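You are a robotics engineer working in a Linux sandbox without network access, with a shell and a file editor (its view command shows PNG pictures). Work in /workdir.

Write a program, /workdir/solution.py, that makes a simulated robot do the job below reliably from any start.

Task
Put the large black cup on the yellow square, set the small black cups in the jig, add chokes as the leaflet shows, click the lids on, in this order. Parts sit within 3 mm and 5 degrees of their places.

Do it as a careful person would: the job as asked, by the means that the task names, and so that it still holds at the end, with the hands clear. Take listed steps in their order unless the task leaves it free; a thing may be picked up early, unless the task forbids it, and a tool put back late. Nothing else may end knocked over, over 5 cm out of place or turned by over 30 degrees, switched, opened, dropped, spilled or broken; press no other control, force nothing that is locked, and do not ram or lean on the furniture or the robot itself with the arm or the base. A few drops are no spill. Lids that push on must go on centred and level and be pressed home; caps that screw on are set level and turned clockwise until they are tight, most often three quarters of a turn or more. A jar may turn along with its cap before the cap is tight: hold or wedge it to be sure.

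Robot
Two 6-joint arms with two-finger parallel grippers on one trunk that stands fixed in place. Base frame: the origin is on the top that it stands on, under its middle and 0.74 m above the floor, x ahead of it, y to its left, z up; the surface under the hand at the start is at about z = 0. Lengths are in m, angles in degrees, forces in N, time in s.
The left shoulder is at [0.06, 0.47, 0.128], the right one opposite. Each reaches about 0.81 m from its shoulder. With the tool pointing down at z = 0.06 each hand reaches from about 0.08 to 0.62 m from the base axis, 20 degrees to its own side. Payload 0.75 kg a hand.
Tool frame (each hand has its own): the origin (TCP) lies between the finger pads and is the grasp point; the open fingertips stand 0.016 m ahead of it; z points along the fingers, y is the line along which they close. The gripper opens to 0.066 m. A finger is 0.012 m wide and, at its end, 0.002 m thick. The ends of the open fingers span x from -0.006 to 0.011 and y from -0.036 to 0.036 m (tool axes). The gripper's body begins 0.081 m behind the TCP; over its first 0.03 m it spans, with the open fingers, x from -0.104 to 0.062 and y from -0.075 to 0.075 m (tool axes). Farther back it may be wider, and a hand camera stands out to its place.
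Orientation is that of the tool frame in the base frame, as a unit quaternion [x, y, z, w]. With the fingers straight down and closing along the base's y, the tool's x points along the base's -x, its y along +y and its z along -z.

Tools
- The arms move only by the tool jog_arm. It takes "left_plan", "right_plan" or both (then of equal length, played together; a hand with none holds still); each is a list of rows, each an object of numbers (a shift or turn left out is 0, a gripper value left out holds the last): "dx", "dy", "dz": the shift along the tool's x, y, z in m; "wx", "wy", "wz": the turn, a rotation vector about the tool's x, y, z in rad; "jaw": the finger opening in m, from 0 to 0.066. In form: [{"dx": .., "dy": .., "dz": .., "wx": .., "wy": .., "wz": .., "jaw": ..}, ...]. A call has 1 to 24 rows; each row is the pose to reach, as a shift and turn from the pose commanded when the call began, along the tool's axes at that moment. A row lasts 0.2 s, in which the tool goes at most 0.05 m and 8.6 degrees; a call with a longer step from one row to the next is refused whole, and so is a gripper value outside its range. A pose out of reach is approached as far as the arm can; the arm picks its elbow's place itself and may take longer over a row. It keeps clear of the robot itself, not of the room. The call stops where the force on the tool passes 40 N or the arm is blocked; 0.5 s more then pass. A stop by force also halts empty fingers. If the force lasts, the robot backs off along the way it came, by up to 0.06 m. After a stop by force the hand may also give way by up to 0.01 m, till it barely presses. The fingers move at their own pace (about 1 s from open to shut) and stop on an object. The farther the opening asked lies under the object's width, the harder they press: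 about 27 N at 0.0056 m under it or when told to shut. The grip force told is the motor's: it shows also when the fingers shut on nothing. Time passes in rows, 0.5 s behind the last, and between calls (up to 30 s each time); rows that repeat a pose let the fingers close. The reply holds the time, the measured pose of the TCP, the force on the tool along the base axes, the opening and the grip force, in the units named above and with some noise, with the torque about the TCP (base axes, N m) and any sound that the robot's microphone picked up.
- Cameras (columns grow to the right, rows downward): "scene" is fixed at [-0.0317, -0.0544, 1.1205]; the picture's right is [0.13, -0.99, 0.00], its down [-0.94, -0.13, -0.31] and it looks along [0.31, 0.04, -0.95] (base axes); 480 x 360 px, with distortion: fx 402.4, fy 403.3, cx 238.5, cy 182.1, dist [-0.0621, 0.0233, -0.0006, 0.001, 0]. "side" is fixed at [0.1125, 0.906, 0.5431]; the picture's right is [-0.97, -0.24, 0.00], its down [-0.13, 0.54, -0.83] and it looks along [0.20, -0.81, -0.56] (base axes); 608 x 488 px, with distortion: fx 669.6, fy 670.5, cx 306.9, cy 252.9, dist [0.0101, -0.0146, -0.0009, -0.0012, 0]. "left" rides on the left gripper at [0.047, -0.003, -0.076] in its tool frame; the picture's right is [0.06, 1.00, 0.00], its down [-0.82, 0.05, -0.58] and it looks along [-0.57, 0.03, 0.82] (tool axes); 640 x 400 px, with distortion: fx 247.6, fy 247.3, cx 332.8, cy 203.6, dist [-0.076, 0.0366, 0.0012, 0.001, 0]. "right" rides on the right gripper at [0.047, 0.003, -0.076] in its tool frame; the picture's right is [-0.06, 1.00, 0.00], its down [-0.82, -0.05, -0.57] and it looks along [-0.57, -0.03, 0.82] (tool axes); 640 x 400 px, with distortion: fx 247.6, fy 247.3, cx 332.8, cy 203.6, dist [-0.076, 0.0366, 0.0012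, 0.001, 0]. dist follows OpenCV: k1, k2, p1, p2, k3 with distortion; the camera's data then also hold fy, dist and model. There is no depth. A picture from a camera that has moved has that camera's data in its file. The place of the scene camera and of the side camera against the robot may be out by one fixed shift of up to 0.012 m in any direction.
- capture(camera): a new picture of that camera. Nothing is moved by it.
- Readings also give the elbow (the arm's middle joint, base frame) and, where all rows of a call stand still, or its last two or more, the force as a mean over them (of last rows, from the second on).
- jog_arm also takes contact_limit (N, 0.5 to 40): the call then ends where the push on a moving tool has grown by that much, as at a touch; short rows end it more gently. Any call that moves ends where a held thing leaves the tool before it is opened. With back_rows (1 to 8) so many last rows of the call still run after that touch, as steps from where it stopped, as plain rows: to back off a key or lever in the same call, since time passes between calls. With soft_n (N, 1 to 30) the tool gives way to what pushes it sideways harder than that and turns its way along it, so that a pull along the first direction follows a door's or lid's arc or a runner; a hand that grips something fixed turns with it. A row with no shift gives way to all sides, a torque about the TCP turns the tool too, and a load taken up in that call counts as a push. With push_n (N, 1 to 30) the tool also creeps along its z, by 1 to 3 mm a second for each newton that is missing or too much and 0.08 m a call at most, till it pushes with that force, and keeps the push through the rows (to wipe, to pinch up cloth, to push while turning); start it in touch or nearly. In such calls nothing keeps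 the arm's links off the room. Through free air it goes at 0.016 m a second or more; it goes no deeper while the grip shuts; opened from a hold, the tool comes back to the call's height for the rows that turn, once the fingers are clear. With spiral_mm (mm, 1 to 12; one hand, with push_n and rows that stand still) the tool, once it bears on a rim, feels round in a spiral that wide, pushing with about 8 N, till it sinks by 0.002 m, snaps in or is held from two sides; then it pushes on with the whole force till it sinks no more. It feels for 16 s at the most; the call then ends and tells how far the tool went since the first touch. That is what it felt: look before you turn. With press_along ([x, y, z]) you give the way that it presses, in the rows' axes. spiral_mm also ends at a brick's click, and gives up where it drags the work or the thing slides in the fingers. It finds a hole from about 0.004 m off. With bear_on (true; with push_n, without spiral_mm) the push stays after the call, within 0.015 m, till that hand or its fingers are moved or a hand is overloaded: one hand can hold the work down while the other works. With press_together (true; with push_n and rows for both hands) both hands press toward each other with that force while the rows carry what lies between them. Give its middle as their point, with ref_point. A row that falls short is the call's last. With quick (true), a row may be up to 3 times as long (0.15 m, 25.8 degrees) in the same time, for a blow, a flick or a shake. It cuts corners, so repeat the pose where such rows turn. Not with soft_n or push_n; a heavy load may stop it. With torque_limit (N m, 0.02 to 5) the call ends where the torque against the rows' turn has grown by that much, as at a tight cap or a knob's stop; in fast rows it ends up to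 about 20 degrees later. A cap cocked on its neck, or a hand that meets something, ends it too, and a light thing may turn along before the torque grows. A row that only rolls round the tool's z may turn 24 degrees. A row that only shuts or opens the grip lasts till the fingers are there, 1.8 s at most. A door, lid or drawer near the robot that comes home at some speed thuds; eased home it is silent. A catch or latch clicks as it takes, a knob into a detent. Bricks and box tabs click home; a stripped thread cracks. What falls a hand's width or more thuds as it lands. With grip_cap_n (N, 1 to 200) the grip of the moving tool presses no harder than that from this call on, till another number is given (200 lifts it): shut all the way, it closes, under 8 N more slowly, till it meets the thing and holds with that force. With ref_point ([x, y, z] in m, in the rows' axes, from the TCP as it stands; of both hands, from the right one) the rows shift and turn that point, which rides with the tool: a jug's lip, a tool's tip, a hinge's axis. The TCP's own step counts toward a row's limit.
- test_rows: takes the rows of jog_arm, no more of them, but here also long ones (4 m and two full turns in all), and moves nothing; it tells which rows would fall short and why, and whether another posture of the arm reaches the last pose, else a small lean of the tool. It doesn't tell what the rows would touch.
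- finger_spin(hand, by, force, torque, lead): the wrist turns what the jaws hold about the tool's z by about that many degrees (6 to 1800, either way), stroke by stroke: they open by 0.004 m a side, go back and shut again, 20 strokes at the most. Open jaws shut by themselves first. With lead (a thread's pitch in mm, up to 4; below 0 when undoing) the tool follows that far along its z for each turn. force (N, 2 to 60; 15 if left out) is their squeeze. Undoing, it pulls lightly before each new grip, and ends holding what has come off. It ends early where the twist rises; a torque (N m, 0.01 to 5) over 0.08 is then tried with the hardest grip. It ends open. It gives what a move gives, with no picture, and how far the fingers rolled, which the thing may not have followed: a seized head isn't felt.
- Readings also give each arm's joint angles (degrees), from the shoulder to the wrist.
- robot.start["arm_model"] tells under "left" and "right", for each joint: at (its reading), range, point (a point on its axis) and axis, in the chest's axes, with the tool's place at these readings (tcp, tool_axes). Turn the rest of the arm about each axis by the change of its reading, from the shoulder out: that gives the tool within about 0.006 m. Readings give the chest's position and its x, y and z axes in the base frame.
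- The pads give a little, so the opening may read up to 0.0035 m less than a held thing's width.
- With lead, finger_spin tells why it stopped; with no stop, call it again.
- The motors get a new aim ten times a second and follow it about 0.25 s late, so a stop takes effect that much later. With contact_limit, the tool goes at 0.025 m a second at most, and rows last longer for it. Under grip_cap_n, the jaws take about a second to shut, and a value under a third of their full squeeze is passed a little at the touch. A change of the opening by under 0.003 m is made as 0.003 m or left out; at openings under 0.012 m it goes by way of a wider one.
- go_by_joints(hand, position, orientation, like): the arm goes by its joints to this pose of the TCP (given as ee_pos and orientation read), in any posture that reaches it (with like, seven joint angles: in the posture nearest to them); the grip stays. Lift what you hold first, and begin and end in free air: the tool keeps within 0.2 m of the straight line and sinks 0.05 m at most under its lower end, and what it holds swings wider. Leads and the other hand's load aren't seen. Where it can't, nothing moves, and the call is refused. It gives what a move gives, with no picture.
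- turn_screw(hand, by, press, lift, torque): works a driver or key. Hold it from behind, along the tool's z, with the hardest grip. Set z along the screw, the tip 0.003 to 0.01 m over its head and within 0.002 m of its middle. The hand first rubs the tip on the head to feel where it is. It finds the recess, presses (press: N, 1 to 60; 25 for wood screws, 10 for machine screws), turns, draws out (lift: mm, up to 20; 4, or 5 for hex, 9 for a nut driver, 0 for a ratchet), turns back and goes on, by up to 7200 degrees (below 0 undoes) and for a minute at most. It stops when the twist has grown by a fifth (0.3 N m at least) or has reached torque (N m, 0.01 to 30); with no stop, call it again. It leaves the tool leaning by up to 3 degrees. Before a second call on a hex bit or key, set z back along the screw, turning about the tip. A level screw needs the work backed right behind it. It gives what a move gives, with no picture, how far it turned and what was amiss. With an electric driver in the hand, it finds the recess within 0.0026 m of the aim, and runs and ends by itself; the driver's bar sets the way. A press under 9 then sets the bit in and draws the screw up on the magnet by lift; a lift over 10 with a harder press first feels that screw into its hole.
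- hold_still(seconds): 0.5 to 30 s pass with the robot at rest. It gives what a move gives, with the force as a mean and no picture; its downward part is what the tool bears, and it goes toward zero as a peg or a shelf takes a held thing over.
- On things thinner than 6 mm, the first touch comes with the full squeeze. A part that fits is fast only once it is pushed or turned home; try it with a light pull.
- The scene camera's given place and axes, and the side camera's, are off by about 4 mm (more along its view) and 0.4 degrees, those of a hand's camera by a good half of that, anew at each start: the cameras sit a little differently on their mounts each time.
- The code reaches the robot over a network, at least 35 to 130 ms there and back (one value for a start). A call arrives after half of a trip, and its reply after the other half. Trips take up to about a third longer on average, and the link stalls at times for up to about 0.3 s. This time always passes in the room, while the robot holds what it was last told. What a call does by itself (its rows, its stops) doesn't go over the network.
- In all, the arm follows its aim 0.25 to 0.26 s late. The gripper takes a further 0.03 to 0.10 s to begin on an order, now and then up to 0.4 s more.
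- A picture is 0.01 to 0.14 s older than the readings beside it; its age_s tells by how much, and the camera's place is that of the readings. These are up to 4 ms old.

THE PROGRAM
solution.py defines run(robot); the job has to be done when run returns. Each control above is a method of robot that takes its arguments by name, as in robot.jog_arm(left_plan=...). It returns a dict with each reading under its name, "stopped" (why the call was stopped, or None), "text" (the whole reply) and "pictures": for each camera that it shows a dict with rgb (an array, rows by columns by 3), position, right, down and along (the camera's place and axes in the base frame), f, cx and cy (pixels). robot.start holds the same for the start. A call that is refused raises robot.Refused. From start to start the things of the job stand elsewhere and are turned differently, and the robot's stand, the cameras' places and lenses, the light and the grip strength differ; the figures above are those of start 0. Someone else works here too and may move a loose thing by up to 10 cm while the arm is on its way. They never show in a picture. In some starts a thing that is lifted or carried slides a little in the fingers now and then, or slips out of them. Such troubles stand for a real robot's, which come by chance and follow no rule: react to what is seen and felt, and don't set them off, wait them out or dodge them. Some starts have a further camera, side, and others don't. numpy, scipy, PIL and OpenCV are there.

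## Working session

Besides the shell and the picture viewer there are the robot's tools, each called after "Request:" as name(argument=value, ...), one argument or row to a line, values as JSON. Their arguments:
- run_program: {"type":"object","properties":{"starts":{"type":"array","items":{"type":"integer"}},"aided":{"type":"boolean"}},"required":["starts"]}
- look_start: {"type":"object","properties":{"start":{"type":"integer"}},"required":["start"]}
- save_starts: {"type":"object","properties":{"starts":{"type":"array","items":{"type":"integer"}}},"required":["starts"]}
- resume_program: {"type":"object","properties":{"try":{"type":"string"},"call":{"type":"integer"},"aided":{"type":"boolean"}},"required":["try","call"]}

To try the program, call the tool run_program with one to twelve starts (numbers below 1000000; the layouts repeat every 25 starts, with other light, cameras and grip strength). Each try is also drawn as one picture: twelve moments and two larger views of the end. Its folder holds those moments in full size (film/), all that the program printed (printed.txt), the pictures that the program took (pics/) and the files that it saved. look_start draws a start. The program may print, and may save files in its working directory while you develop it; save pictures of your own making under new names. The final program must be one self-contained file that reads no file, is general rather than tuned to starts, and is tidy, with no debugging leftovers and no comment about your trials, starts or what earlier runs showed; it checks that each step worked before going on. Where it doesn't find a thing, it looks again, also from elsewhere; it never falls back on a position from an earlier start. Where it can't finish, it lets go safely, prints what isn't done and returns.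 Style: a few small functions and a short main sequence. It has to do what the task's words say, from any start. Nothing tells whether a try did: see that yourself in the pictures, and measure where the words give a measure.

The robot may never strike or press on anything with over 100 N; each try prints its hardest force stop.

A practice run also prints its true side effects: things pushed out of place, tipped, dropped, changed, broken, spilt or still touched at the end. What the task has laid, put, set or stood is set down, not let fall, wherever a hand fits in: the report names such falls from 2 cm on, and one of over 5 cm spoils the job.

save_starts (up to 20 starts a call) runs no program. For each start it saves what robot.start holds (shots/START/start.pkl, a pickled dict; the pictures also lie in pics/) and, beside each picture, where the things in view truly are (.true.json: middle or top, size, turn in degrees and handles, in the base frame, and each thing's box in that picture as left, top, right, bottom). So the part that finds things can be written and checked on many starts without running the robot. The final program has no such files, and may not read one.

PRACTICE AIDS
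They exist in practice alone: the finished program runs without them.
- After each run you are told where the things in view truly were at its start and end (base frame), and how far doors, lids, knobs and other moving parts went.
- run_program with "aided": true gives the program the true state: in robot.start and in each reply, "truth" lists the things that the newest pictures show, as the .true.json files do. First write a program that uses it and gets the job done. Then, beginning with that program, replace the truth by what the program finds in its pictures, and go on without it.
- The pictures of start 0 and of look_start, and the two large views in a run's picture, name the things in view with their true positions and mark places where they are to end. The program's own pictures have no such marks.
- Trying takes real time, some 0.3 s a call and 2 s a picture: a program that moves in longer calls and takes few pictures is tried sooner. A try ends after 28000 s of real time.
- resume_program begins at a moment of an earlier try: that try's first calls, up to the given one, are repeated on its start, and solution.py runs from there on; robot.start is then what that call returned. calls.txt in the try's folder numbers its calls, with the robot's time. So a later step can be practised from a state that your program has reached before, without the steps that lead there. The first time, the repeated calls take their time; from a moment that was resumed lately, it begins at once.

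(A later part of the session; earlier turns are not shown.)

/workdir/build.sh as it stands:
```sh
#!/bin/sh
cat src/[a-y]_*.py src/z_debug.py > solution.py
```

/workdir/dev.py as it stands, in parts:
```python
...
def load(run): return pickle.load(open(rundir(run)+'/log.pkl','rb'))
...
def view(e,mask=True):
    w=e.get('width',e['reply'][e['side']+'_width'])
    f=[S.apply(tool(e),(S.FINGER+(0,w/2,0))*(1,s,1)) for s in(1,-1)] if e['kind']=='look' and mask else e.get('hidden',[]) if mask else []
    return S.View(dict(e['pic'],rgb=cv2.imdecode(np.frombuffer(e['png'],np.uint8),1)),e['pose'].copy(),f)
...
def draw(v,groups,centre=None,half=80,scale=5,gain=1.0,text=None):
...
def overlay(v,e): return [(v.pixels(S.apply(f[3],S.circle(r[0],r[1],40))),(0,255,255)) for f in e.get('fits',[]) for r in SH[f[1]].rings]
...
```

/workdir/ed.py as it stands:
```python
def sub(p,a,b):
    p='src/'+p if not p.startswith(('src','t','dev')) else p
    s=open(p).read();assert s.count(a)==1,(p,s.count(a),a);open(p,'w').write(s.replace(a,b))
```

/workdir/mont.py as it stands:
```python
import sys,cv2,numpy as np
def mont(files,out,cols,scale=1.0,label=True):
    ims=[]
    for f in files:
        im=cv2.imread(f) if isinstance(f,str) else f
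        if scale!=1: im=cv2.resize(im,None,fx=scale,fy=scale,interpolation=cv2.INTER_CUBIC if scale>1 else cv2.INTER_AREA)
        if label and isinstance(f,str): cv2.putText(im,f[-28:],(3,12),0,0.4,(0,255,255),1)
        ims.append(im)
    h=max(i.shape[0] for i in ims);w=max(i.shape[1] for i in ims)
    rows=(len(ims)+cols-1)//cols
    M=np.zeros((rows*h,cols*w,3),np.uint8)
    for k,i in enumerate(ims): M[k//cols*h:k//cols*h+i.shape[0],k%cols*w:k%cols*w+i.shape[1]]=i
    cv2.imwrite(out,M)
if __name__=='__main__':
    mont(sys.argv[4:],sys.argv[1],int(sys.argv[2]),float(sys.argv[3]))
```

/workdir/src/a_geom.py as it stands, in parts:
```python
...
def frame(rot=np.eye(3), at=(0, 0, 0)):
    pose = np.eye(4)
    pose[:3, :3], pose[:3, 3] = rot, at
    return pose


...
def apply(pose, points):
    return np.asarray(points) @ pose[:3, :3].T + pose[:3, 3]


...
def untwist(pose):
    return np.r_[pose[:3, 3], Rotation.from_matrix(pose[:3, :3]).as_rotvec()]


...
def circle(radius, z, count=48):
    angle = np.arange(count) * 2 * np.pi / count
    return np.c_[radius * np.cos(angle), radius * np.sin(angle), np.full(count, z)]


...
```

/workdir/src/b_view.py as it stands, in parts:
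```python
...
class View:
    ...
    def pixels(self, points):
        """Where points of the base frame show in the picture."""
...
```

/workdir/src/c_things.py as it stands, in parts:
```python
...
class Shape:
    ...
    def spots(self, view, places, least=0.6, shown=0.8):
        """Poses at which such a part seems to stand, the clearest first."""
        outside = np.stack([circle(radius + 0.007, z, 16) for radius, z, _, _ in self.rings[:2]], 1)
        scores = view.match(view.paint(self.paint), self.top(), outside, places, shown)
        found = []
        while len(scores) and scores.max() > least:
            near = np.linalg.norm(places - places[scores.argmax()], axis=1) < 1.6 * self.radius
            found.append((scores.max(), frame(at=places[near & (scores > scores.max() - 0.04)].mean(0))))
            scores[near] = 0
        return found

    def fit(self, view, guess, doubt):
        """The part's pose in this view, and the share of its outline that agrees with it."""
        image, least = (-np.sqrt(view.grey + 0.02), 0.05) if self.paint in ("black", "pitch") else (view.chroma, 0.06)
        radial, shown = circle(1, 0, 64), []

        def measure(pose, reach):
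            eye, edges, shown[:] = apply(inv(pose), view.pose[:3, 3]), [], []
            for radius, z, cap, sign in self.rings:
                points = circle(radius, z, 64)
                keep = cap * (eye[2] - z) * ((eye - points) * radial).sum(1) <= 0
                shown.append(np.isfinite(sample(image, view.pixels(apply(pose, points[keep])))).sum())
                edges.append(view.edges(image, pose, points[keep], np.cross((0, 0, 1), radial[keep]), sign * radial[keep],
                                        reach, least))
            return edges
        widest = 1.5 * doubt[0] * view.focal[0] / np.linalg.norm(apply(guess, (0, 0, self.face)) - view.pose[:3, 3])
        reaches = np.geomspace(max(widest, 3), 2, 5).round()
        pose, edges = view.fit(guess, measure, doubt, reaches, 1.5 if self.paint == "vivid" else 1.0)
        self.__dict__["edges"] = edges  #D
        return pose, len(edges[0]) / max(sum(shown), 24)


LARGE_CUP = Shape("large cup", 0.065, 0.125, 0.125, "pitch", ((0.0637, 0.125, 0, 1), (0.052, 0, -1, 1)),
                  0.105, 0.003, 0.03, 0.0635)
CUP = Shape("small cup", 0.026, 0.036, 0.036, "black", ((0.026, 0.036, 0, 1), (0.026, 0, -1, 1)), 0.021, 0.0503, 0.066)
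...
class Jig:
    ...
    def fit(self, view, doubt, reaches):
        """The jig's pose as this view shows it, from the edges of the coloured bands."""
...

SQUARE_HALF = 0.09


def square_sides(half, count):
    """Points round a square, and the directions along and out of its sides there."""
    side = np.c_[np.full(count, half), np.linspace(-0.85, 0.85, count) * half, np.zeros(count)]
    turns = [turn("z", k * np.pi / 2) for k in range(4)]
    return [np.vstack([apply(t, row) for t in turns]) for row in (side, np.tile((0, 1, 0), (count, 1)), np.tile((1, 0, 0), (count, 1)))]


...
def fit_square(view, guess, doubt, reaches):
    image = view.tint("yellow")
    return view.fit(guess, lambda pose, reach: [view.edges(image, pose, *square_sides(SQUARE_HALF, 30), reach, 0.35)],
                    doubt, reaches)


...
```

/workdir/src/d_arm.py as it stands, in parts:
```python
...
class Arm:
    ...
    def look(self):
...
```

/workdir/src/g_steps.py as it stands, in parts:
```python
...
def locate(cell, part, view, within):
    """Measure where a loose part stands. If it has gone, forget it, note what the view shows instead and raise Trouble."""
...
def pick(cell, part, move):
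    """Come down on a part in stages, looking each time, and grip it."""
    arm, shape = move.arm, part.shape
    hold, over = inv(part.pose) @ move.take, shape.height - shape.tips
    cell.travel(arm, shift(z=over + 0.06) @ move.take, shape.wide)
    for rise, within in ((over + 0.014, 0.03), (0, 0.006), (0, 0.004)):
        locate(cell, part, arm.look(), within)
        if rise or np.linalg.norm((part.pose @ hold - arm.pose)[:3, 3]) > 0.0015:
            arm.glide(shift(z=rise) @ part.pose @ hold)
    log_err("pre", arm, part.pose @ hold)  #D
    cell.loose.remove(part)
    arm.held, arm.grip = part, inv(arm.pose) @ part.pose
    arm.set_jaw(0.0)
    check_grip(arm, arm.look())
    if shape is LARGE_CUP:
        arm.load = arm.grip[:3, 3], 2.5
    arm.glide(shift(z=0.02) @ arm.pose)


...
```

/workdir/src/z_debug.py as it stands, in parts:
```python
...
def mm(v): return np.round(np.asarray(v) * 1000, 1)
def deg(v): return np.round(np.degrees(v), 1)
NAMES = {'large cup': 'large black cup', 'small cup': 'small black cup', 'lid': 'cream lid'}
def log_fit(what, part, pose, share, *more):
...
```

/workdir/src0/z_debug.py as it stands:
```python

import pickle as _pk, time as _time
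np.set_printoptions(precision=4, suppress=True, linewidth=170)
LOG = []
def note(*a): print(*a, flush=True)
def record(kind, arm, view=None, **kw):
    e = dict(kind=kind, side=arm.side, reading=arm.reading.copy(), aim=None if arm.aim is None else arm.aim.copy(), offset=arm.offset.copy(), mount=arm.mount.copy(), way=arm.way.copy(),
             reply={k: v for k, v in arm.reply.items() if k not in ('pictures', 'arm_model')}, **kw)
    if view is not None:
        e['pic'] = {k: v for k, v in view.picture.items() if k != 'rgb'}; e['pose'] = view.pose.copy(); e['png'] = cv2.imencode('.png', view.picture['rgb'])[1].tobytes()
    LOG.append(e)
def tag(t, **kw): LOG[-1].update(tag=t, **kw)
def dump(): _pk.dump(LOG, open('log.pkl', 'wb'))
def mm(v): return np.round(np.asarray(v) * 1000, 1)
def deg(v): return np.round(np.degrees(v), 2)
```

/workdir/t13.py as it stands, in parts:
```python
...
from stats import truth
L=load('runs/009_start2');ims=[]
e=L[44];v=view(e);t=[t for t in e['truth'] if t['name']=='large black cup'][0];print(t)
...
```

```bash
cd /workdir; head -60 runs/010_start2/notes.txt | tail -45; echo; head -60 runs/010_start3/notes.txt | tail -45
```

```text
[35] right 70 267
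[35] calibrated 0.20581607381964423 [296.5  -1.4   6.2] [(array([ 1.4, -0.3, -0.4, -3.5,  1.5,  1.4]), array([ 47.5,  -4.4, -76.2])), (array([ 0.1,  0.4, -0.1, -1.1,  0.2,  0.2]), array([ 47.6,   0.5, -75. ]))]
[39] noticed large cup 1.0 [ 534.4 -109.4]
[39] noticed small cup 1.0 [345. 260.]
[39] noticed small cup 1.0 [193.3 251.7]
[39] noticed small cup 0.99 [446.7 148.3]
[39] noticed small cup 0.99 [ 85. 195.]
[39] noticed yellow choke 0.99 [265.  327.5]
[39] noticed blue choke 0.97 [350.  332.5]
[39] noticed green choke 0.93 [115.  80.]
[39] noticed lid 0.94 [ 135. -210.]
[39] noticed lid 0.93 [ 160.  -117.5]
[39] noticed lid 0.91 [ 320.  -167.5]
[39] noticed lid 0.83 [ 260. -425.]
[39] square 0.98 [ 390. -330.]
[41] noticed red choke 0.99 [445.  452.5]
[44]   square 120 [ 389.5 -332.9   14.7]
[46]   locate large cup [ 534.7 -108.1   -1.8] 0.48 | vs truth [-1.3 -3.  -2.3] tilt 0
[46] large cup off [-145.2 -224.8]
[46] MOVE large cup right cost 1.0 tilt 10 [ 38.  48.  45.   9.  82. -60.] [ 32.   7. 105.   1.  58.  -6.]
[48]   locate large cup [ 535.4 -105.5   -4.3] 0.63 | vs truth [-0.6 -0.6 -4.8] tilt 0
[50]   locate large cup [ 535.1 -105.6   -3.7] 0.67 | vs truth [-0.9 -0.7 -4.2] tilt 0
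[52]   locate large cup [ 534.9 -102.6   -5.3] 0.35 | vs truth [-1.1  2.5 -5.8] tilt 0
[52] TROUBLE the large cup is not where it was
[82] noticed large cup 0.82 [  44.5 -232. ]
[86]   square 120 [ 389.6 -333.2   14.7]
[88]   locate large cup [  48.6 -232.5    0.2] 0.09 | vs truth [-487.4 -127.5   -0.3] tilt 0
[88] TROUBLE the large cup is not where it was
[123] noticed large cup 0.82 [ 33.6 234.3]
[126]   square 120 [ 389.4 -333.1   15. ]
[129]   locate large cup [ 17.9 273.1  -0. ] 0.07 | vs truth [-518.1  378.1   -0.5] tilt 0
[129] noticed large cup 0.8 [ 35. 305.]
[129] TROUBLE the large cup is not where it was
[132]   square 120 [ 389.5 -333.2   14.9]
[135]   locate large cup [ 36.5 290.8   0.1] 0.11 | vs truth [-499.5  395.9   -0.4] tilt 0
[135] TROUBLE the large cup is not where it was
[187] noticed large cup 0.66 [ 435.  -175.7]
[189]   square 120 [ 389.4 -333.2   14.6]
[191]   locate large cup [ 456.7 -132.2   -0. ] 0.07 | vs truth [-79.3 -27.2  -0.5] tilt 0
[191] TROUBLE the large cup is not where it was
[249] TROUBLE the large cup or its square is not to be seen
[250] noticed large cup 1.0 [ 534.4 -109.4]
[252]   square 120 [ 389.6 -333.3   14.8]
[254]   locate large cup [ 535.  -108.4   -1.6] 0.44 | vs truth [-0.8 -3.3 -2.1] tilt 0
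[254] TROUBLE the large cup is not where it was

[33] noticed small cup 0.96 [345.  282.5]
[33] noticed small cup 0.95 [447.5 245. ]
[33] noticed small cup 0.83 [232.5 275. ]
[33] noticed small cup 0.69 [ 67.5 200. ]
[33] noticed red choke 0.96 [290. 420.]
[33] noticed blue choke 0.95 [445.  377.5]
[33] noticed lid 0.84 [ 155.  -192.5]
[33] noticed lid 0.84 [ 285. -150.]
[33] noticed lid 0.84 [407.5 -80. ]
[33] noticed lid 0.77 [ 513.3 -143.3]
[33] square 0.94 [ 405. -225.]
[35] noticed yellow choke 0.99 [160. 615.]
[35] noticed green choke 0.82 [407.5 562.5]
[38]   square 114 [ 394.2 -230.5   16. ]
[40]   locate large cup [639.5  -5.1  -1.7] 0.90 | vs truth [ 3.7  4.  -2.2] tilt 0
[40] large cup off [-245.3 -225.4]
[40] MOVE large cup right cost 12.0 tilt 55 [ 41.  64.  30.  20.  32. -25.] [ 54.  46.  65. -51.  92. 117.]
[42]   locate large cup [642.6  -3.9  -1.2] 0.83 | vs truth [ 6.6  5.1 -1.7] tilt 0
[44]   locate large cup [639.9  -6.4   0.5] 0.93 | vs truth [ 3.6  2.6 -0. ] tilt 0
[46]   locate large cup [637.   -4.6  -1. ] 0.38 | vs truth [ 2.   4.5 -1.5] tilt 0
[46] TROUBLE the large cup is not where it was
[67] noticed large cup 0.6 [557.2  80. ]
[70]   square 114 [ 393.5 -230.6   16. ]
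[72]   locate large cup [576.2  77.9   0.1] 0.10 | vs truth [-58.8  85.9  -0.4] tilt 0
[72] TROUBLE the large cup is not where it was
[96] noticed large cup 0.69 [556.7 -91.7]
[98]   square 113 [ 393.5 -230.8   15.6]
[100]   locate large cup [575.3 -93.   -0.1] 0.15 | vs truth [-59.7 -85.   -0.6] tilt 0
[100] TROUBLE the large cup is not where it was
[128] noticed large cup 0.79 [  51.2 -225. ]
[132]   square 113 [ 393.4 -230.8   15.8]
[134]   locate large cup [  51.5 -224.1   -0.1] 0.08 | vs truth [-583.5 -216.1   -0.6] tilt 0
[134] TROUBLE the large cup is not where it was
[193] TROUBLE the large cup or its square is not to be seen
[194] noticed large cup 0.78 [639.3  -6.4]
[196]   square 113 [ 393.4 -230.7   15.8]
[198]   locate large cup [638.9  -4.9  -1.6] 0.94 | vs truth [ 4.1  3.3 -2.1] tilt 0
[198] large cup off [-245.5 -225.9]
[198] MOVE large cup right cost 12.0 tilt 55 [ 41.  64.  31.  20.  32. -25.] [ 54.  46.  65. -51.  92. 117.]
[200]   locate large cup [641.8  -3.8  -1.3] 0.79 | vs truth [ 6.8  4.2 -1.8] tilt 0
[202]   locate large cup [639.5  -6.3   0.4] 0.93 | vs truth [ 4.1  1.8 -0.1] tilt 0
[204]   locate large cup [638.9  -6.6  -1.6] 0.25 | vs truth [ 3.9  1.5 -2.1] tilt 0
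[204] TROUBLE the large cup is not where it was
[226] noticed large cup 0.61 [553.6  77.9]
[229]   square 113 [ 393.7 -230.7   15.7]
```

```bash
cd /workdir; cat > t14.py <<'EOF'
from dev import *
ims=[]
for run,idx in (('runs/010_start2',(44,46,48,50,52)),('runs/010_start3',(38,40,44,46))):
    L=load(run)
    for i in idx:
        e=L[i];v=view(e);g=overlay(v,e)
        if 'square' in e:
            g.append((v.pixels(S.apply(e['square'],S.square_sides(.09,12)[0])),(0,0,255)));print([t for t in e['truth'] if 'square' in t['name']])
        ims.append(draw(v,g,scale=1,gain=1.3,text=str(i)))
mont(ims,'v/a.png',3)
EOF
python t14.py
```

```text
[{'name': 'yellow square', 'top': [0.396, -0.33, 0.0], 'size': [0.18, 0.18], 'yaw': -90.0}]
[{'name': 'yellow square', 'top': [0.396, -0.23, 0.0], 'size': [0.18, 0.18], 'yaw': -90.0}]
```

View /workdir/v/a.png

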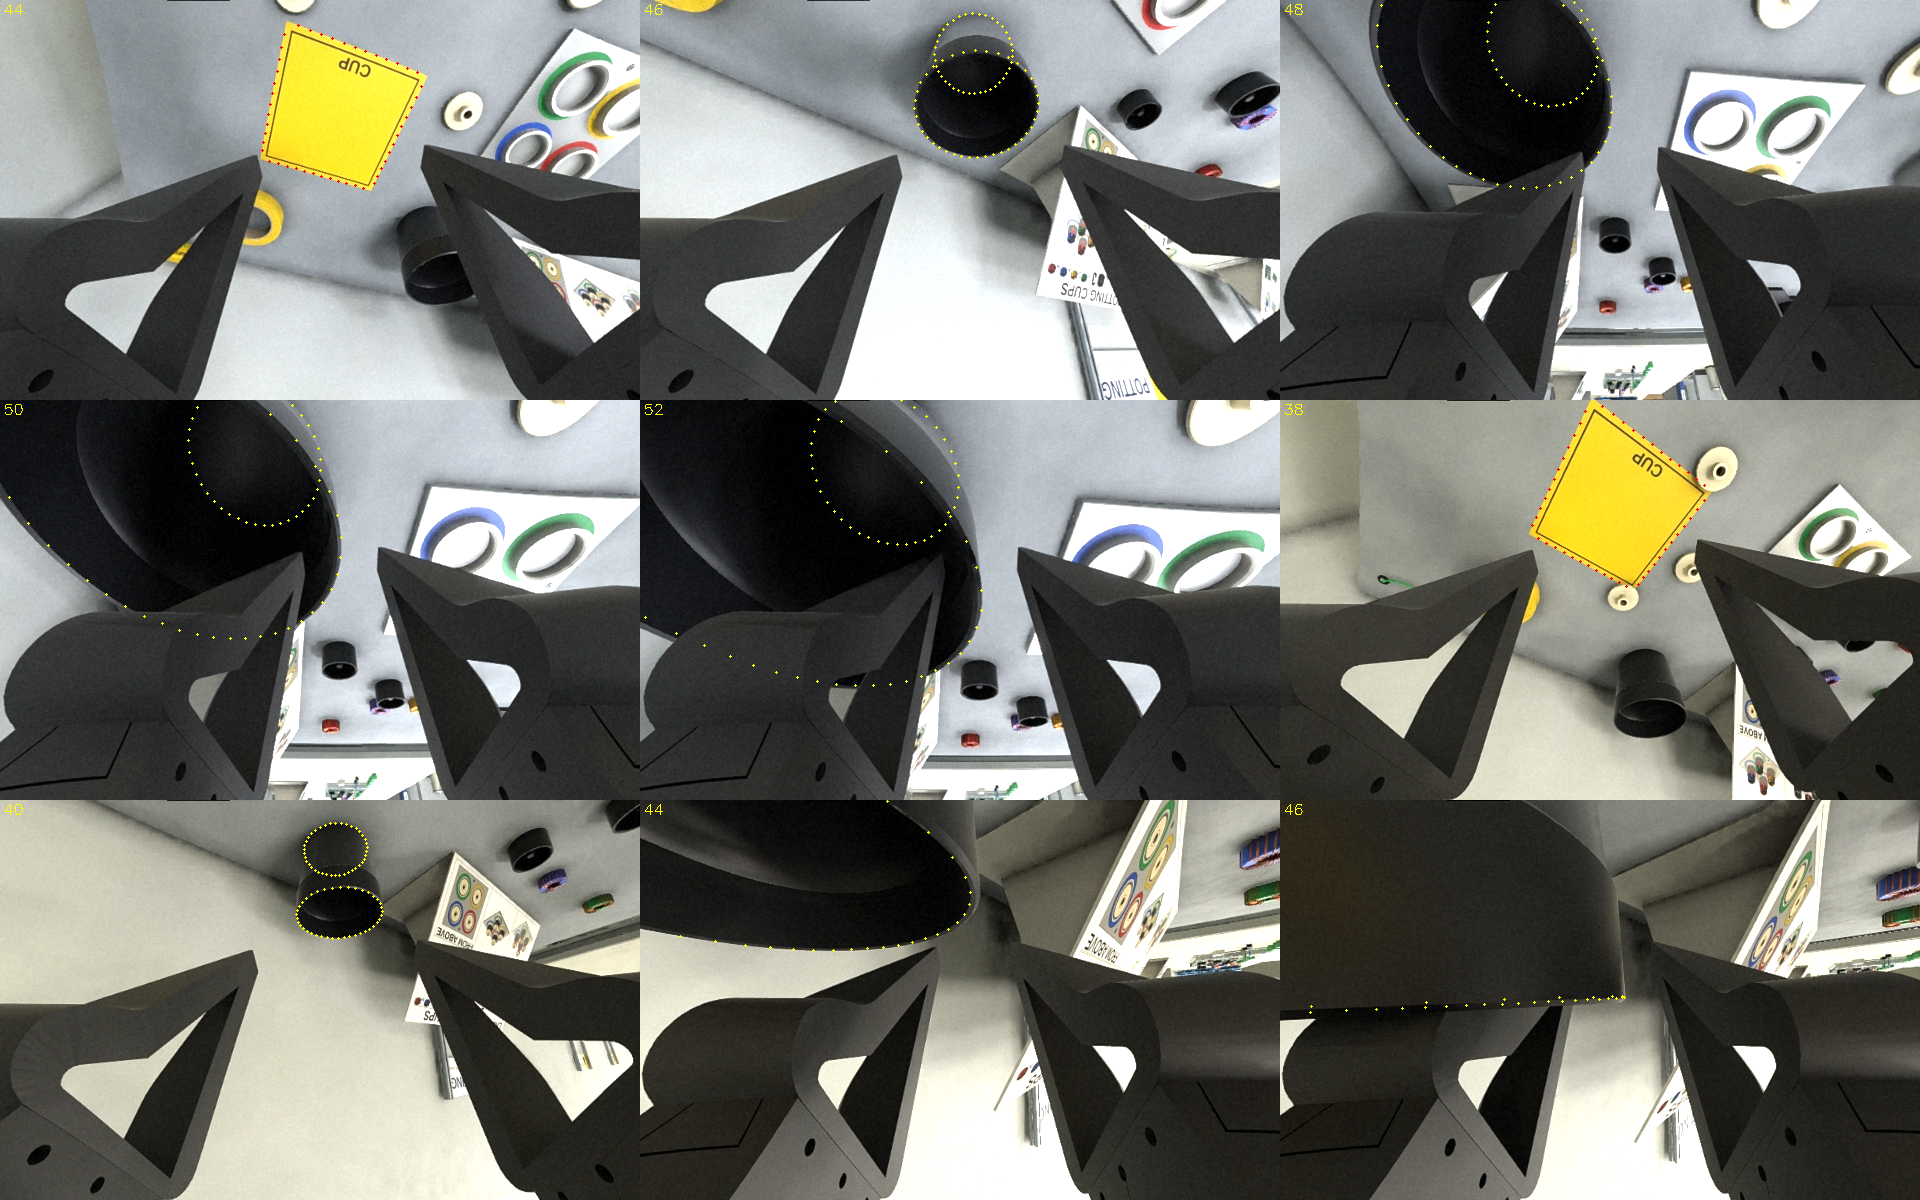

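```bash
cd /workdir; python - <<'EOF'
from ed import sub
sub('c_things.py','SQUARE_HALF = 0.09\n','SQUARE_HALF = 0.094\n')
sub('c_things.py','''        image, least = (-np.sqrt(view.grey + 0.02), 0.05) if self.paint in ("black", "pitch") else (view.chroma, 0.06)
''','''        image, least = {"black": (-np.sqrt(view.grey + 0.02), 0.05), "pitch": (-np.log(view.grey + 0.08), 0.15)}.get(
            self.paint, (view.chroma, 0.06))
''')
EOF
./build.sh; cat > t12.py <<'EOF'
from dev import *
import dataclasses
for rings in (((0.0615,.125,0,1),(0.052,0,-1,1)),((0.0615,.125,0,1),),((0.062,.125,0,1),)):
  print(rings);sh=dataclasses.replace(S.LARGE_CUP,rings=rings)
  for run,idx in (('runs/010_start2',(46,48,50,52,254)),('runs/010_start3',(40,42,44,46)),('runs/009_start2',(44,50,61,71))):
    L=load(run)
    for i in idx:
        e=L[i];v=view(e)
        t=[t for t in e['truth'] if t['name']=='large black cup'][0]
        c=np.r_[t['centre'][:2],0]
        pose,share=sh.fit(v,S.frame(at=c+[.003,-.002,0]),S.ON_TABLE)
        print(i,S.mm(pose[:3,3]-c),round(share,2),end=' | ')
        if 'square' in e: pass
    print()
for run,i in (('runs/010_start2',44),('runs/010_start3',38)):
    e=load(run)[i];v=view(e);t=[t for t in e['truth'] if 'square' in t['name']][0]
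    p,ed=S.fit_square(v,S.frame(at=t['top']),(0.01, 0.01, 0.002, 0.003, 0.003, 0.1), (12, 8, 5, 3, 2));print(S.mm(p[:3,3]-t['top']),len(ed[0]),S.deg(S.untwist(p)[3:]))
EOF
python t12.py
```

```text
((0.0615, 0.125, 0, 1), (0.052, 0, -1, 1))
46 [-1.5 -2.5 -1.6] 0.7 | 48 [-2.3 -2.7  0.5] 0.64 | 50 [-2.9 -2.9 -0.5] 0.72 | 52 [-2.7 -0.7 -2.1] 0.34 | 254 [-1.5 -2.5 -1.7] 0.7 | 
40 [ 2.4  3.4 -0.2] 0.91 | 42 [3.  3.8 1.5] 0.7 | 44 [0.5 1.7 1.7] 0.93 | 46 [-1.3  1.  -1.1] 0.38 | 
44 [-0.2 -0.8 -2.2] 0.57 | 50 [-3.  -1.8  1.2] 0.67 | 61 [-2.9 -1.8  0.9] 0.57 | 71 [ 3.  -2.5 -0.8] 0.29 | 
((0.0615, 0.125, 0, 1),)
46 [-1.5 -2.5 -1.6] 0.83 | 48 [-2.3 -2.7  0.5] 0.83 | 50 [-2.8 -2.9 -0.5] 1.0 | 52 [-2.5 -4.   0. ] 0.75 | 254 [-1.4 -2.4 -1.8] 0.84 | 
40 [0.3 1.5 1.2] 0.91 | 42 [3.  3.8 1.5] 0.7 | 44 [0.5 1.7 1.7] 0.93 | 46 [-1.3  1.  -1.1] 0.38 | 
44 [-2.1 -1.5 -0.1] 0.72 | 50 [-3.1 -1.9  1.2] 0.81 | 61 [-3.1 -2.   1. ] 0.76 | 71 [-3.3 -2.8  0.4] 0.82 | 
((0.062, 0.125, 0, 1),)
46 [-1.4 -2.  -2.3] 0.86 | 48 [-2.  -2.3 -0.6] 0.8 | 50 [-2.4 -2.4 -1.2] 1.0 | 52 [-2.  -3.6 -0.3] 0.75 | 254 [-0.9 -1.9 -3. ] 0.83 | 
40 [1.1 2.  0.4] 0.91 | 42 [3.5 3.9 1. ] 0.7 | 44 [1.  1.7 1.5] 0.93 | 46 [ 2.3 -1.6 -1. ] 0.25 | 
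44 [-1.9 -1.  -0.8] 0.75 | 50 [-2.7 -1.4  0.1] 0.81 | 61 [-2.7 -1.7 -0. ] 0.84 | 71 [-2.6 -2.6 -0.7] 0.82 | 
[-2.6 -1.3  0.9] 120 [0.  0.  0.4]
[1.3 1.8 2.3] 114 [-0.  -0.   0.1]
```

```bash
cd /workdir; python - <<'EOF'
from ed import sub
sub('c_things.py','''((0.0637, 0.125, 0, 1), (0.052, 0, -1, 1)),
                  0.105, 0.003, 0.03, 0.0635)''','''((0.0615, 0.125, 0, 1),), 0.105, 0.0035, 0.03, 0.0632)''')
sub('c_things.py','''[circle(radius + 0.007, z, 16) for radius, z, _, _ in self.rings[:2]]''','''[circle(self.radius + 0.007, z, 16) for z in (0, self.face)]''')
sub('g_steps.py','''    for rise, within in ((over + 0.014, 0.03), (0, 0.006), (0, 0.004)):
        locate(cell, part, arm.look(), within)
''','''    for stage, (rise, within) in enumerate(((over + 0.014, 0.03), (0, 0.006), (0, 0.004))):
        if stage < 2 or shape is not LARGE_CUP:
            locate(cell, part, arm.look(), within)
''')
EOF
./build.sh
```

```text
(no output)
```

Request:
run_program(
  starts=[2,3],
  aided=true,
)

```text
start 2: the program ran to its end; ended at 573 s after 285 calls; force stops 0; side effects: none; picture: runs/011_start2/film.png
truly, at the start (base frame, m): large black cup middle [0.536, -0.105, 0.063], turned 41.0 degrees; yellow square top [0.396, -0.33, 0.0], turned -90.0 degrees; small black cup middle [0.346, 0.264, 0.018], turned 95.0 degrees; red choke middle [0.444, 0.458, 0.011], turned 81.0 degrees; small black cup middle [0.083, 0.194, 0.018], turned -61.0 degrees; blue choke middle [0.349, 0.336, 0.011], turned 21.0 degrees; small black cup middle [0.193, 0.254, 0.018], turned 95.0 degrees; yellow choke middle [0.266, 0.331, 0.011], turned -119.0 degrees; small black cup middle [0.448, 0.152, 0.018], turned 81.0 degrees; green choke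 middle [0.116, 0.08, 0.011], turned 114.0 degrees; cream lid middle [0.139, -0.208, 0.012], turned 162.0 degrees; cream lid middle [0.162, -0.117, 0.012], turned 126.0 degrees; cream lid middle [0.265, -0.423, 0.012], turned 101.0 degrees; cream lid middle [0.325, -0.166, 0.012], turned -154.0 degrees; leaflet middle [0.608, 0.281, 0.133], turned -93.0 degrees
truly, at the end (base frame, m): large black cup middle [0.319, -0.297, 0.063], turned -19.0 degrees; yellow square top [0.396, -0.33, 0.0], turned -90.0 degrees; small black cup middle [0.346, 0.264, 0.018], turned 95.0 degrees; red choke middle [0.444, 0.458, 0.011], turned 81.0 degrees; small black cup middle [0.083, 0.194, 0.018], turned -61.0 degrees; blue choke middle [0.349, 0.336, 0.011], turned 21.0 degrees; small black cup middle [0.193, 0.254, 0.018], turned 95.0 degrees; yellow choke middle [0.266, 0.331, 0.011], turned -119.0 degrees; small black cup middle [0.448, 0.152, 0.018], turned 81.0 degrees; green choke middle [0.116, 0.08, 0.011], turned 114.0 degrees; cream lid middle [0.139, -0.208, 0.012], turned 162.0 degrees; cream lid middle [0.162, -0.117, 0.012], turned 126.0 degrees; cream lid middle [0.265, -0.423, 0.012], turned 101.0 degrees; cream lid middle [0.325, -0.166, 0.012], turned -154.0 degrees; masking tape middle [0.606, -0.42, 0.013], turned -90.0 degrees; leaflet middle [0.608, 0.281, 0.133], turned -93.0 degrees
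Not done: the large cup is not where it was

start 3: the program ran to its end; ended at 537 s after 291 calls; force stops 0; side effects: none; picture: runs/011_start3/film.png
truly, at the start (base frame, m): large black cup middle [0.636, -0.009, 0.063], turned 175.0 degrees; yellow square top [0.396, -0.23, 0.0], turned -90.0 degrees; small black cup middle [0.444, 0.241, 0.018], turned 34.0 degrees; red choke middle [0.287, 0.417, 0.011], turned -163.0 degrees; small black cup middle [0.225, 0.273, 0.018], turned -61.0 degrees; blue choke middle [0.443, 0.376, 0.011], turned 173.0 degrees; small black cup middle [0.341, 0.28, 0.018], turned -100.0 degrees; yellow choke middle [0.156, 0.614, 0.011], turned -121.0 degrees; small black cup middle [0.059, 0.199, 0.018], turned -136.0 degrees; green choke middle [0.406, 0.561, 0.011], turned 109.0 degrees; cream lid middle [0.508, -0.145, 0.012], turned -144.0 degrees; cream lid middle [0.403, -0.084, 0.012], turned -136.0 degrees; cream lid middle [0.28, -0.152, 0.012], turned 125.0 degrees; cream lid middle [0.148, -0.196, 0.012], turned 130.0 degrees; leaflet middle [0.61, 0.365, 0.133], turned -89.0 degrees; masking tape middle [0.606, -0.32, 0.013], turned -90.0 degrees
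truly, at the end (base frame, m): large black cup middle [0.401, -0.235, 0.063], turned 66.0 degrees; yellow square top [0.396, -0.23, 0.0], turned -90.0 degrees; small black cup middle [0.444, 0.241, 0.018], turned 34.0 degrees; red choke middle [0.287, 0.417, 0.011], turned -163.0 degrees; small black cup middle [0.225, 0.273, 0.018], turned -61.0 degrees; blue choke middle [0.443, 0.376, 0.011], turned 173.0 degrees; small black cup middle [0.341, 0.28, 0.018], turned -100.0 degrees; yellow choke middle [0.156, 0.614, 0.011], turned -121.0 degrees; small black cup middle [0.059, 0.199, 0.018], turned -136.0 degrees; green choke middle [0.406, 0.561, 0.011], turned 109.0 degrees; cream lid middle [0.508, -0.145, 0.012], turned -144.0 degrees; cream lid middle [0.403, -0.084, 0.012], turned -136.0 degrees; cream lid middle [0.28, -0.152, 0.012], turned 125.0 degrees; cream lid middle [0.148, -0.196, 0.012], turned 130.0 degrees; masking tape middle [0.606, -0.32, 0.013], turned -90.0 degrees; leaflet middle [0.61, 0.365, 0.133], turned -89.0 degrees
Not done: the large cup or its square is not to be seen
```

```bash
cd /workdir; sed -n '/ square 0/,$p' runs/011_start2/notes.txt | head -50; echo; sed -n '/ square 0/,$p' runs/011_start3/notes.txt | head -60
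```

```text
(no output)
```

```bash
cd /workdir; grep -v noticed runs/011_start2/notes.txt | sed -n '17,60p'; echo; grep -v noticed runs/011_start3/notes.txt | sed -n '15,70p'
```

```text
[35] calibrated 0.21752157764631844 [296.   -0.5   6.2] [(array([ 1.4, -0.5, -0.1, -3.5,  1.3,  1.2]), array([ 46.9,  -4.9, -76.5])), (array([ 0.2,  0.4, -0.1, -1.1,  0.1,  0.1]), array([ 47.3,   0.6, -74.8]))]
[39] square 1.0 [ 390. -330.]
[44]   square 120 [ 394.1 -330.8    0.9]
[46]   locate large cup [ 534.6 -106.2   -1.6] 0.89 | vs truth [-1.3 -1.2 -2.1] tilt 0
[46] large cup off [-140.5 -224.6]
[46] MOVE large cup right cost 1.1 tilt 10 [ 38.  48.  45.   9.  82. -60.] [ 32.   8. 104.   1.  58.  -6.]
[48]   locate large cup [ 533.4 -106.4    0.4] 0.83 | vs truth [-2.7 -1.5 -0.1] tilt 0
[50]   locate large cup [ 533.4 -103.3   -1.4] 0.42 | vs truth [-2.5  1.7 -1.9] tilt 0
[50] TROUBLE the large cup is not where it was
[84]   square 120 [ 394.  -330.9    1. ]
[86]   locate large cup [  47.3 -237.3   -0.1] 0.09 | vs truth [-488.7 -132.3   -0.6] tilt 0
[86] TROUBLE the large cup is not where it was
[124]   square 120 [ 394.1 -331.2    1.2]
[127]   locate large cup [ 19.7 272.8  -0.2] 0.12 | vs truth [-516.3  377.8   -0.7] tilt 0
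[127] TROUBLE the large cup is not where it was
[130]   square 120 [ 393.9 -330.9    1.3]
[133]   locate large cup [ 35.3 284.9   0.4] 0.22 | vs truth [-500.7  389.9   -0.1] tilt 0
[133] TROUBLE the large cup is not where it was
[187]   square 120 [ 393.9 -330.9    1. ]
[189]   locate large cup [ 454.  -136.9   -0.3] 0.16 | vs truth [-82.  -31.9  -0.8] tilt 0
[189] TROUBLE the large cup is not where it was
[247] TROUBLE the large cup or its square is not to be seen
[250]   square 120 [ 393.9 -331.     0.8]
[252]   locate large cup [ 534.6 -106.3   -1.5] 0.83 | vs truth [-1.3 -1.3 -2. ] tilt 0
[252] large cup off [-140.7 -224.7]
[252] MOVE large cup right cost 1.1 tilt 10 [ 38.  48.  45.   9.  82. -60.] [ 32.   8. 104.   1.  58.  -6.]
[254]   locate large cup [ 533.1 -106.4    0.7] 0.88 | vs truth [-3.  -1.5  0.2] tilt 0
[256]   locate large cup [ 532.5 -107.    -0.1] 1.00 | vs truth [-3.5 -2.  -0.6] tilt 0
[258]   pre [ 0.8 -1.   1.8]
[260]   grip large cup [ 530.6 -105.1   -1.6] 0.38 [-2.5  0.2 -2.9] [-0.3  0.5] | vs truth [-0.9 -1.  -2.1] tilt 0
[263]   grip large cup [ 394.8 -331.2   37. ] 0.33 [-1.1 -0.3 -1.8] [-0.1  0.1] | vs truth [ 0.2  0.2 -0.5] tilt 1
[263]   line up [ 3.9 -0.3 39. ]
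[265]   grip large cup [ 394.1 -332.3   14. ] 0.33 [-1.1 -0.2 -1.9] [-0.   0.2] | vs truth [ 0.6 -0.  -1.5] tilt 1
[265]   line up [ 3.1 -1.5 16. ]
[267]   grip large cup [ 392.  -330.9    9.2] 0.38 [-1.1 -0.3 -2. ] [-0.1  0.2] | vs truth [ 0.1 -0.1 -1.3] tilt 2
[267]   line up [0.3 0.8 9.3]
[272]   down -3.2
[277]   square 73 [ 394.  -330.8    1.2]
[277]   locate large cup [ 389.7 -330.2    2.5] 0.56 | vs truth [-3.4 -0.3  2. ] tilt 0
[277] large cup off [ 4.4 -0.6]
[277] MOVE large cup right cost 0.0 tilt 0 [13. 13. 97. -0. 70.  5.] [12. 14. 96. -0. 70.  5.]
[279]   locate large cup [ 392.1 -333.8    2.6] 0.73 | vs truth [-0.9 -3.9  2.1] tilt 0
[281]   locate large cup [ 392.1 -333.8    2.6] 0.04 | vs truth [ 73.1 -36.8   2.1] tilt 0
[281] TROUBLE the large cup is not where it was

[33] square 1.0 [ 395. -230.]
[38]   square 113 [ 396.5 -228.9    2.3]
[40]   locate large cup [635.4  -8.2   0.8] 0.91 | vs truth [-0.8  0.9  0.3] tilt 0
[40] large cup off [-238.9 -220.7]
[40] MOVE large cup right cost 11.6 tilt 55 [ 41.  63.  34.  21.  31. -26.] [ 54.  46.  64. -51.  92. 117.]
[42]   locate large cup [637.4  -6.3   1.4] 0.77 | vs truth [1.3 2.7 0.9] tilt 0
[44]   locate large cup [635.2  -8.2   1.1] 0.87 | vs truth [-1.   0.9  0.6] tilt 0
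[46]   pre [-0.2 -1.  -0.6]
[48]   grip large cup [633.7  -6.6  -1.1] 0.38 [-1.4  1.1 -1.8] [-0.1  0.5] | vs truth [ 0.2  2.3 -2.6] tilt 2
[52]   grip large cup [ 398.1 -231.7   43.1] 0.25 [ 2.4 -2.1  1.4] [-0.7 -1.3] | vs truth [ 0.1  4.1 -1.4] tilt 2
[52]   line up [ 4.5 -1.2 40.7]
[54]   grip large cup [ 395.1 -230.8   21.2] 0.25 [ 2.4 -2.1  1.4] [-0.7 -1.4] | vs truth [ 0.7  3.7 -1.3] tilt 2
[54]   line up [ 1.5 -0.4 18.7]
[56]   grip large cup [ 395.5 -230.9   15.5] 0.29 [ 2.2 -1.9  1.3] [-0.8 -1.3] | vs truth [ 1.   4.3 -1. ] tilt 2
[56]   line up [ 1.6 -0.6 13.1]
[58]   grip large cup [ 393.4 -230.    14.2] 0.29 [ 2.  -1.7  1.3] [-0.8 -1.3] | vs truth [ 0.6  4.  -1.3] tilt 2
[58]   line up [-0.7  0.2 11.8]
[63]   down -2.0
[69]   square 68 [ 396.1 -228.9    1.5]
[69]   locate large cup [ 391.8 -233.9    2.4] 0.56 | vs truth [-2.3  0.   1.9] tilt 0
[69] large cup off [4.4 5. ]
[69] MOVE large cup right cost 0.0 tilt 0 [26. 22. 86. -0. 73.  6.] [27. 23. 84. -0. 73.  6.]
[71]   locate large cup [ 395.9 -231.1    1.9] 0.47 | vs truth [1.9 2.9 1.4] tilt 0
[73]   locate large cup [ 395.1 -234.7    2.2] 0.90 | vs truth [ 1.  -0.7  1.7] tilt 0
[74]   pre [-0.4  0.4  0.8]
[76]   grip large cup [ 398.7 -235.1    1.7] 0.12 [ 4.4 -1.1 -0. ] [0.4 1.5] | vs truth [ 4.3 -1.2  1.2] tilt 0
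[79]   grip large cup [ 399.5 -225.9   37.9] 0.12 [ 3.8 -0.8  0.1] [0.2 1.3] | vs truth [2.4 1.  3.3] tilt 1
[79]   line up [-3.8  4.6 35.7]
[81]   grip large cup [ 403.  -227.6   17.3] 0.12 [ 3.8 -0.8  0. ] [0.3 1.3] | vs truth [2.7 0.7 3.8] tilt 1
[81]   line up [-0.2  2.9 15.1]
[83]   grip large cup [ 404.8 -229.2   14. ] 0.12 [ 3.8 -0.8  0. ] [0.3 1.3] | vs truth [2.1 1.4 3.5] tilt 2
[83]   line up [ 1.7  1.4 11.8]
[85]   grip large cup [ 404.6 -229.6   13.8] 0.12 [ 3.8 -0.8  0.1] [0.3 1.3] | vs truth [2.9 0.9 3.3] tilt 2
[85]   line up [ 1.4  0.9 11.6]
[91]   down -0.3
[96]   square 70 [ 396.4 -229.1    1.7]
[96]   locate large cup [ 401.2 -230.9    2.5] 0.55 | vs truth [-2.9 -0.   2. ] tilt 0
[96] large cup off [-4.9  1.8]
[96] MOVE large cup right cost 0.0 tilt 0 [26. 23. 83. -0. 74.  6.] [27. 23. 84. -0. 73.  6.]
[98]   locate large cup [ 405.3 -228.3    2.2] 0.50 | vs truth [1.2 2.7 1.7] tilt 0
[100]   locate large cup [ 403.6 -231.7    4.6] 0.92 | vs truth [-0.5 -0.7  4.1] tilt 0
[101]   pre [0.4 0.9 0.4]
[103]   grip large cup [ 403.7 -228.7    2.9] 0.25 [ 0.5  0.8 -0. ] [-0.2  0.2] | vs truth [-0.1  2.1  2.4] tilt 0
[106]   grip large cup [ 400.9 -229.    41.8] 0.12 [ 3.2 -0.8  0. ] [0.3 1.1] | vs truth [3.1 1.4 4.3] tilt 2
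[106]   line up [-1.   1.6 37.2]
[108]   grip large cup [ 401.6 -228.5   19.3] 0.12 [ 3.1 -0.8  0. ] [0.3 1.1] | vs truth [2.9 0.9 4.8] tilt 2
[108]   line up [-0.2  2.1 14.8]
[110]   grip large cup [ 402.7 -230.6   15.7] 0.12 [ 3.1 -0.8  0. ] [0.3 1.1] | vs truth [2.7 1.2 4.2] tilt 2
[110]   line up [ 1.   0.  11.1]
[115]   down -2.2
[120]   square 70 [ 396.3 -229.     1.7]
[120]   locate large cup [ 399.9 -233.     2.4] 0.58 | vs truth [-2.1 -0.1  1.9] tilt 0
[120] large cup off [-3.7  4. ]
[120] MOVE large cup right cost 0.0 tilt 0 [26. 23. 84. -0. 73.  6.] [27. 23. 84. -0. 73.  6.]
[122]   locate large cup [ 403.1 -229.8    1.1] 0.44 | vs truth [1.  3.1 0.6] tilt 0
[122] TROUBLE the large cup is not where it was
```

```bash
cd /workdir; cat > t14.py <<'EOF'
from dev import *
ims=[]
for run,idx in (('runs/011_start2',(50,260,277,279,281)),('runs/011_start3',(69,71,73,76))):
    L=load(run)
    for i in idx:
        e=L[i];v=view(e);g=overlay(v,e)
        if 'square' in e:
            g.append((v.pixels(S.apply(e['square'],S.square_sides(.094,12)[0])),(0,0,255)))
        ims.append(draw(v,g,scale=1,gain=1.5,text=str(i)))
mont(ims,'v/a.png',3)
EOF
python t14.py; sed -n '/\[281\]/,$p' runs/011_start2/notes.txt
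```

```text
[281]   locate large cup [ 392.1 -333.8    2.6] 0.04 | vs truth [ 73.1 -36.8   2.1] tilt 0
[281] TROUBLE the large cup is not where it was
[282] cpu 31 clock 522.3
```

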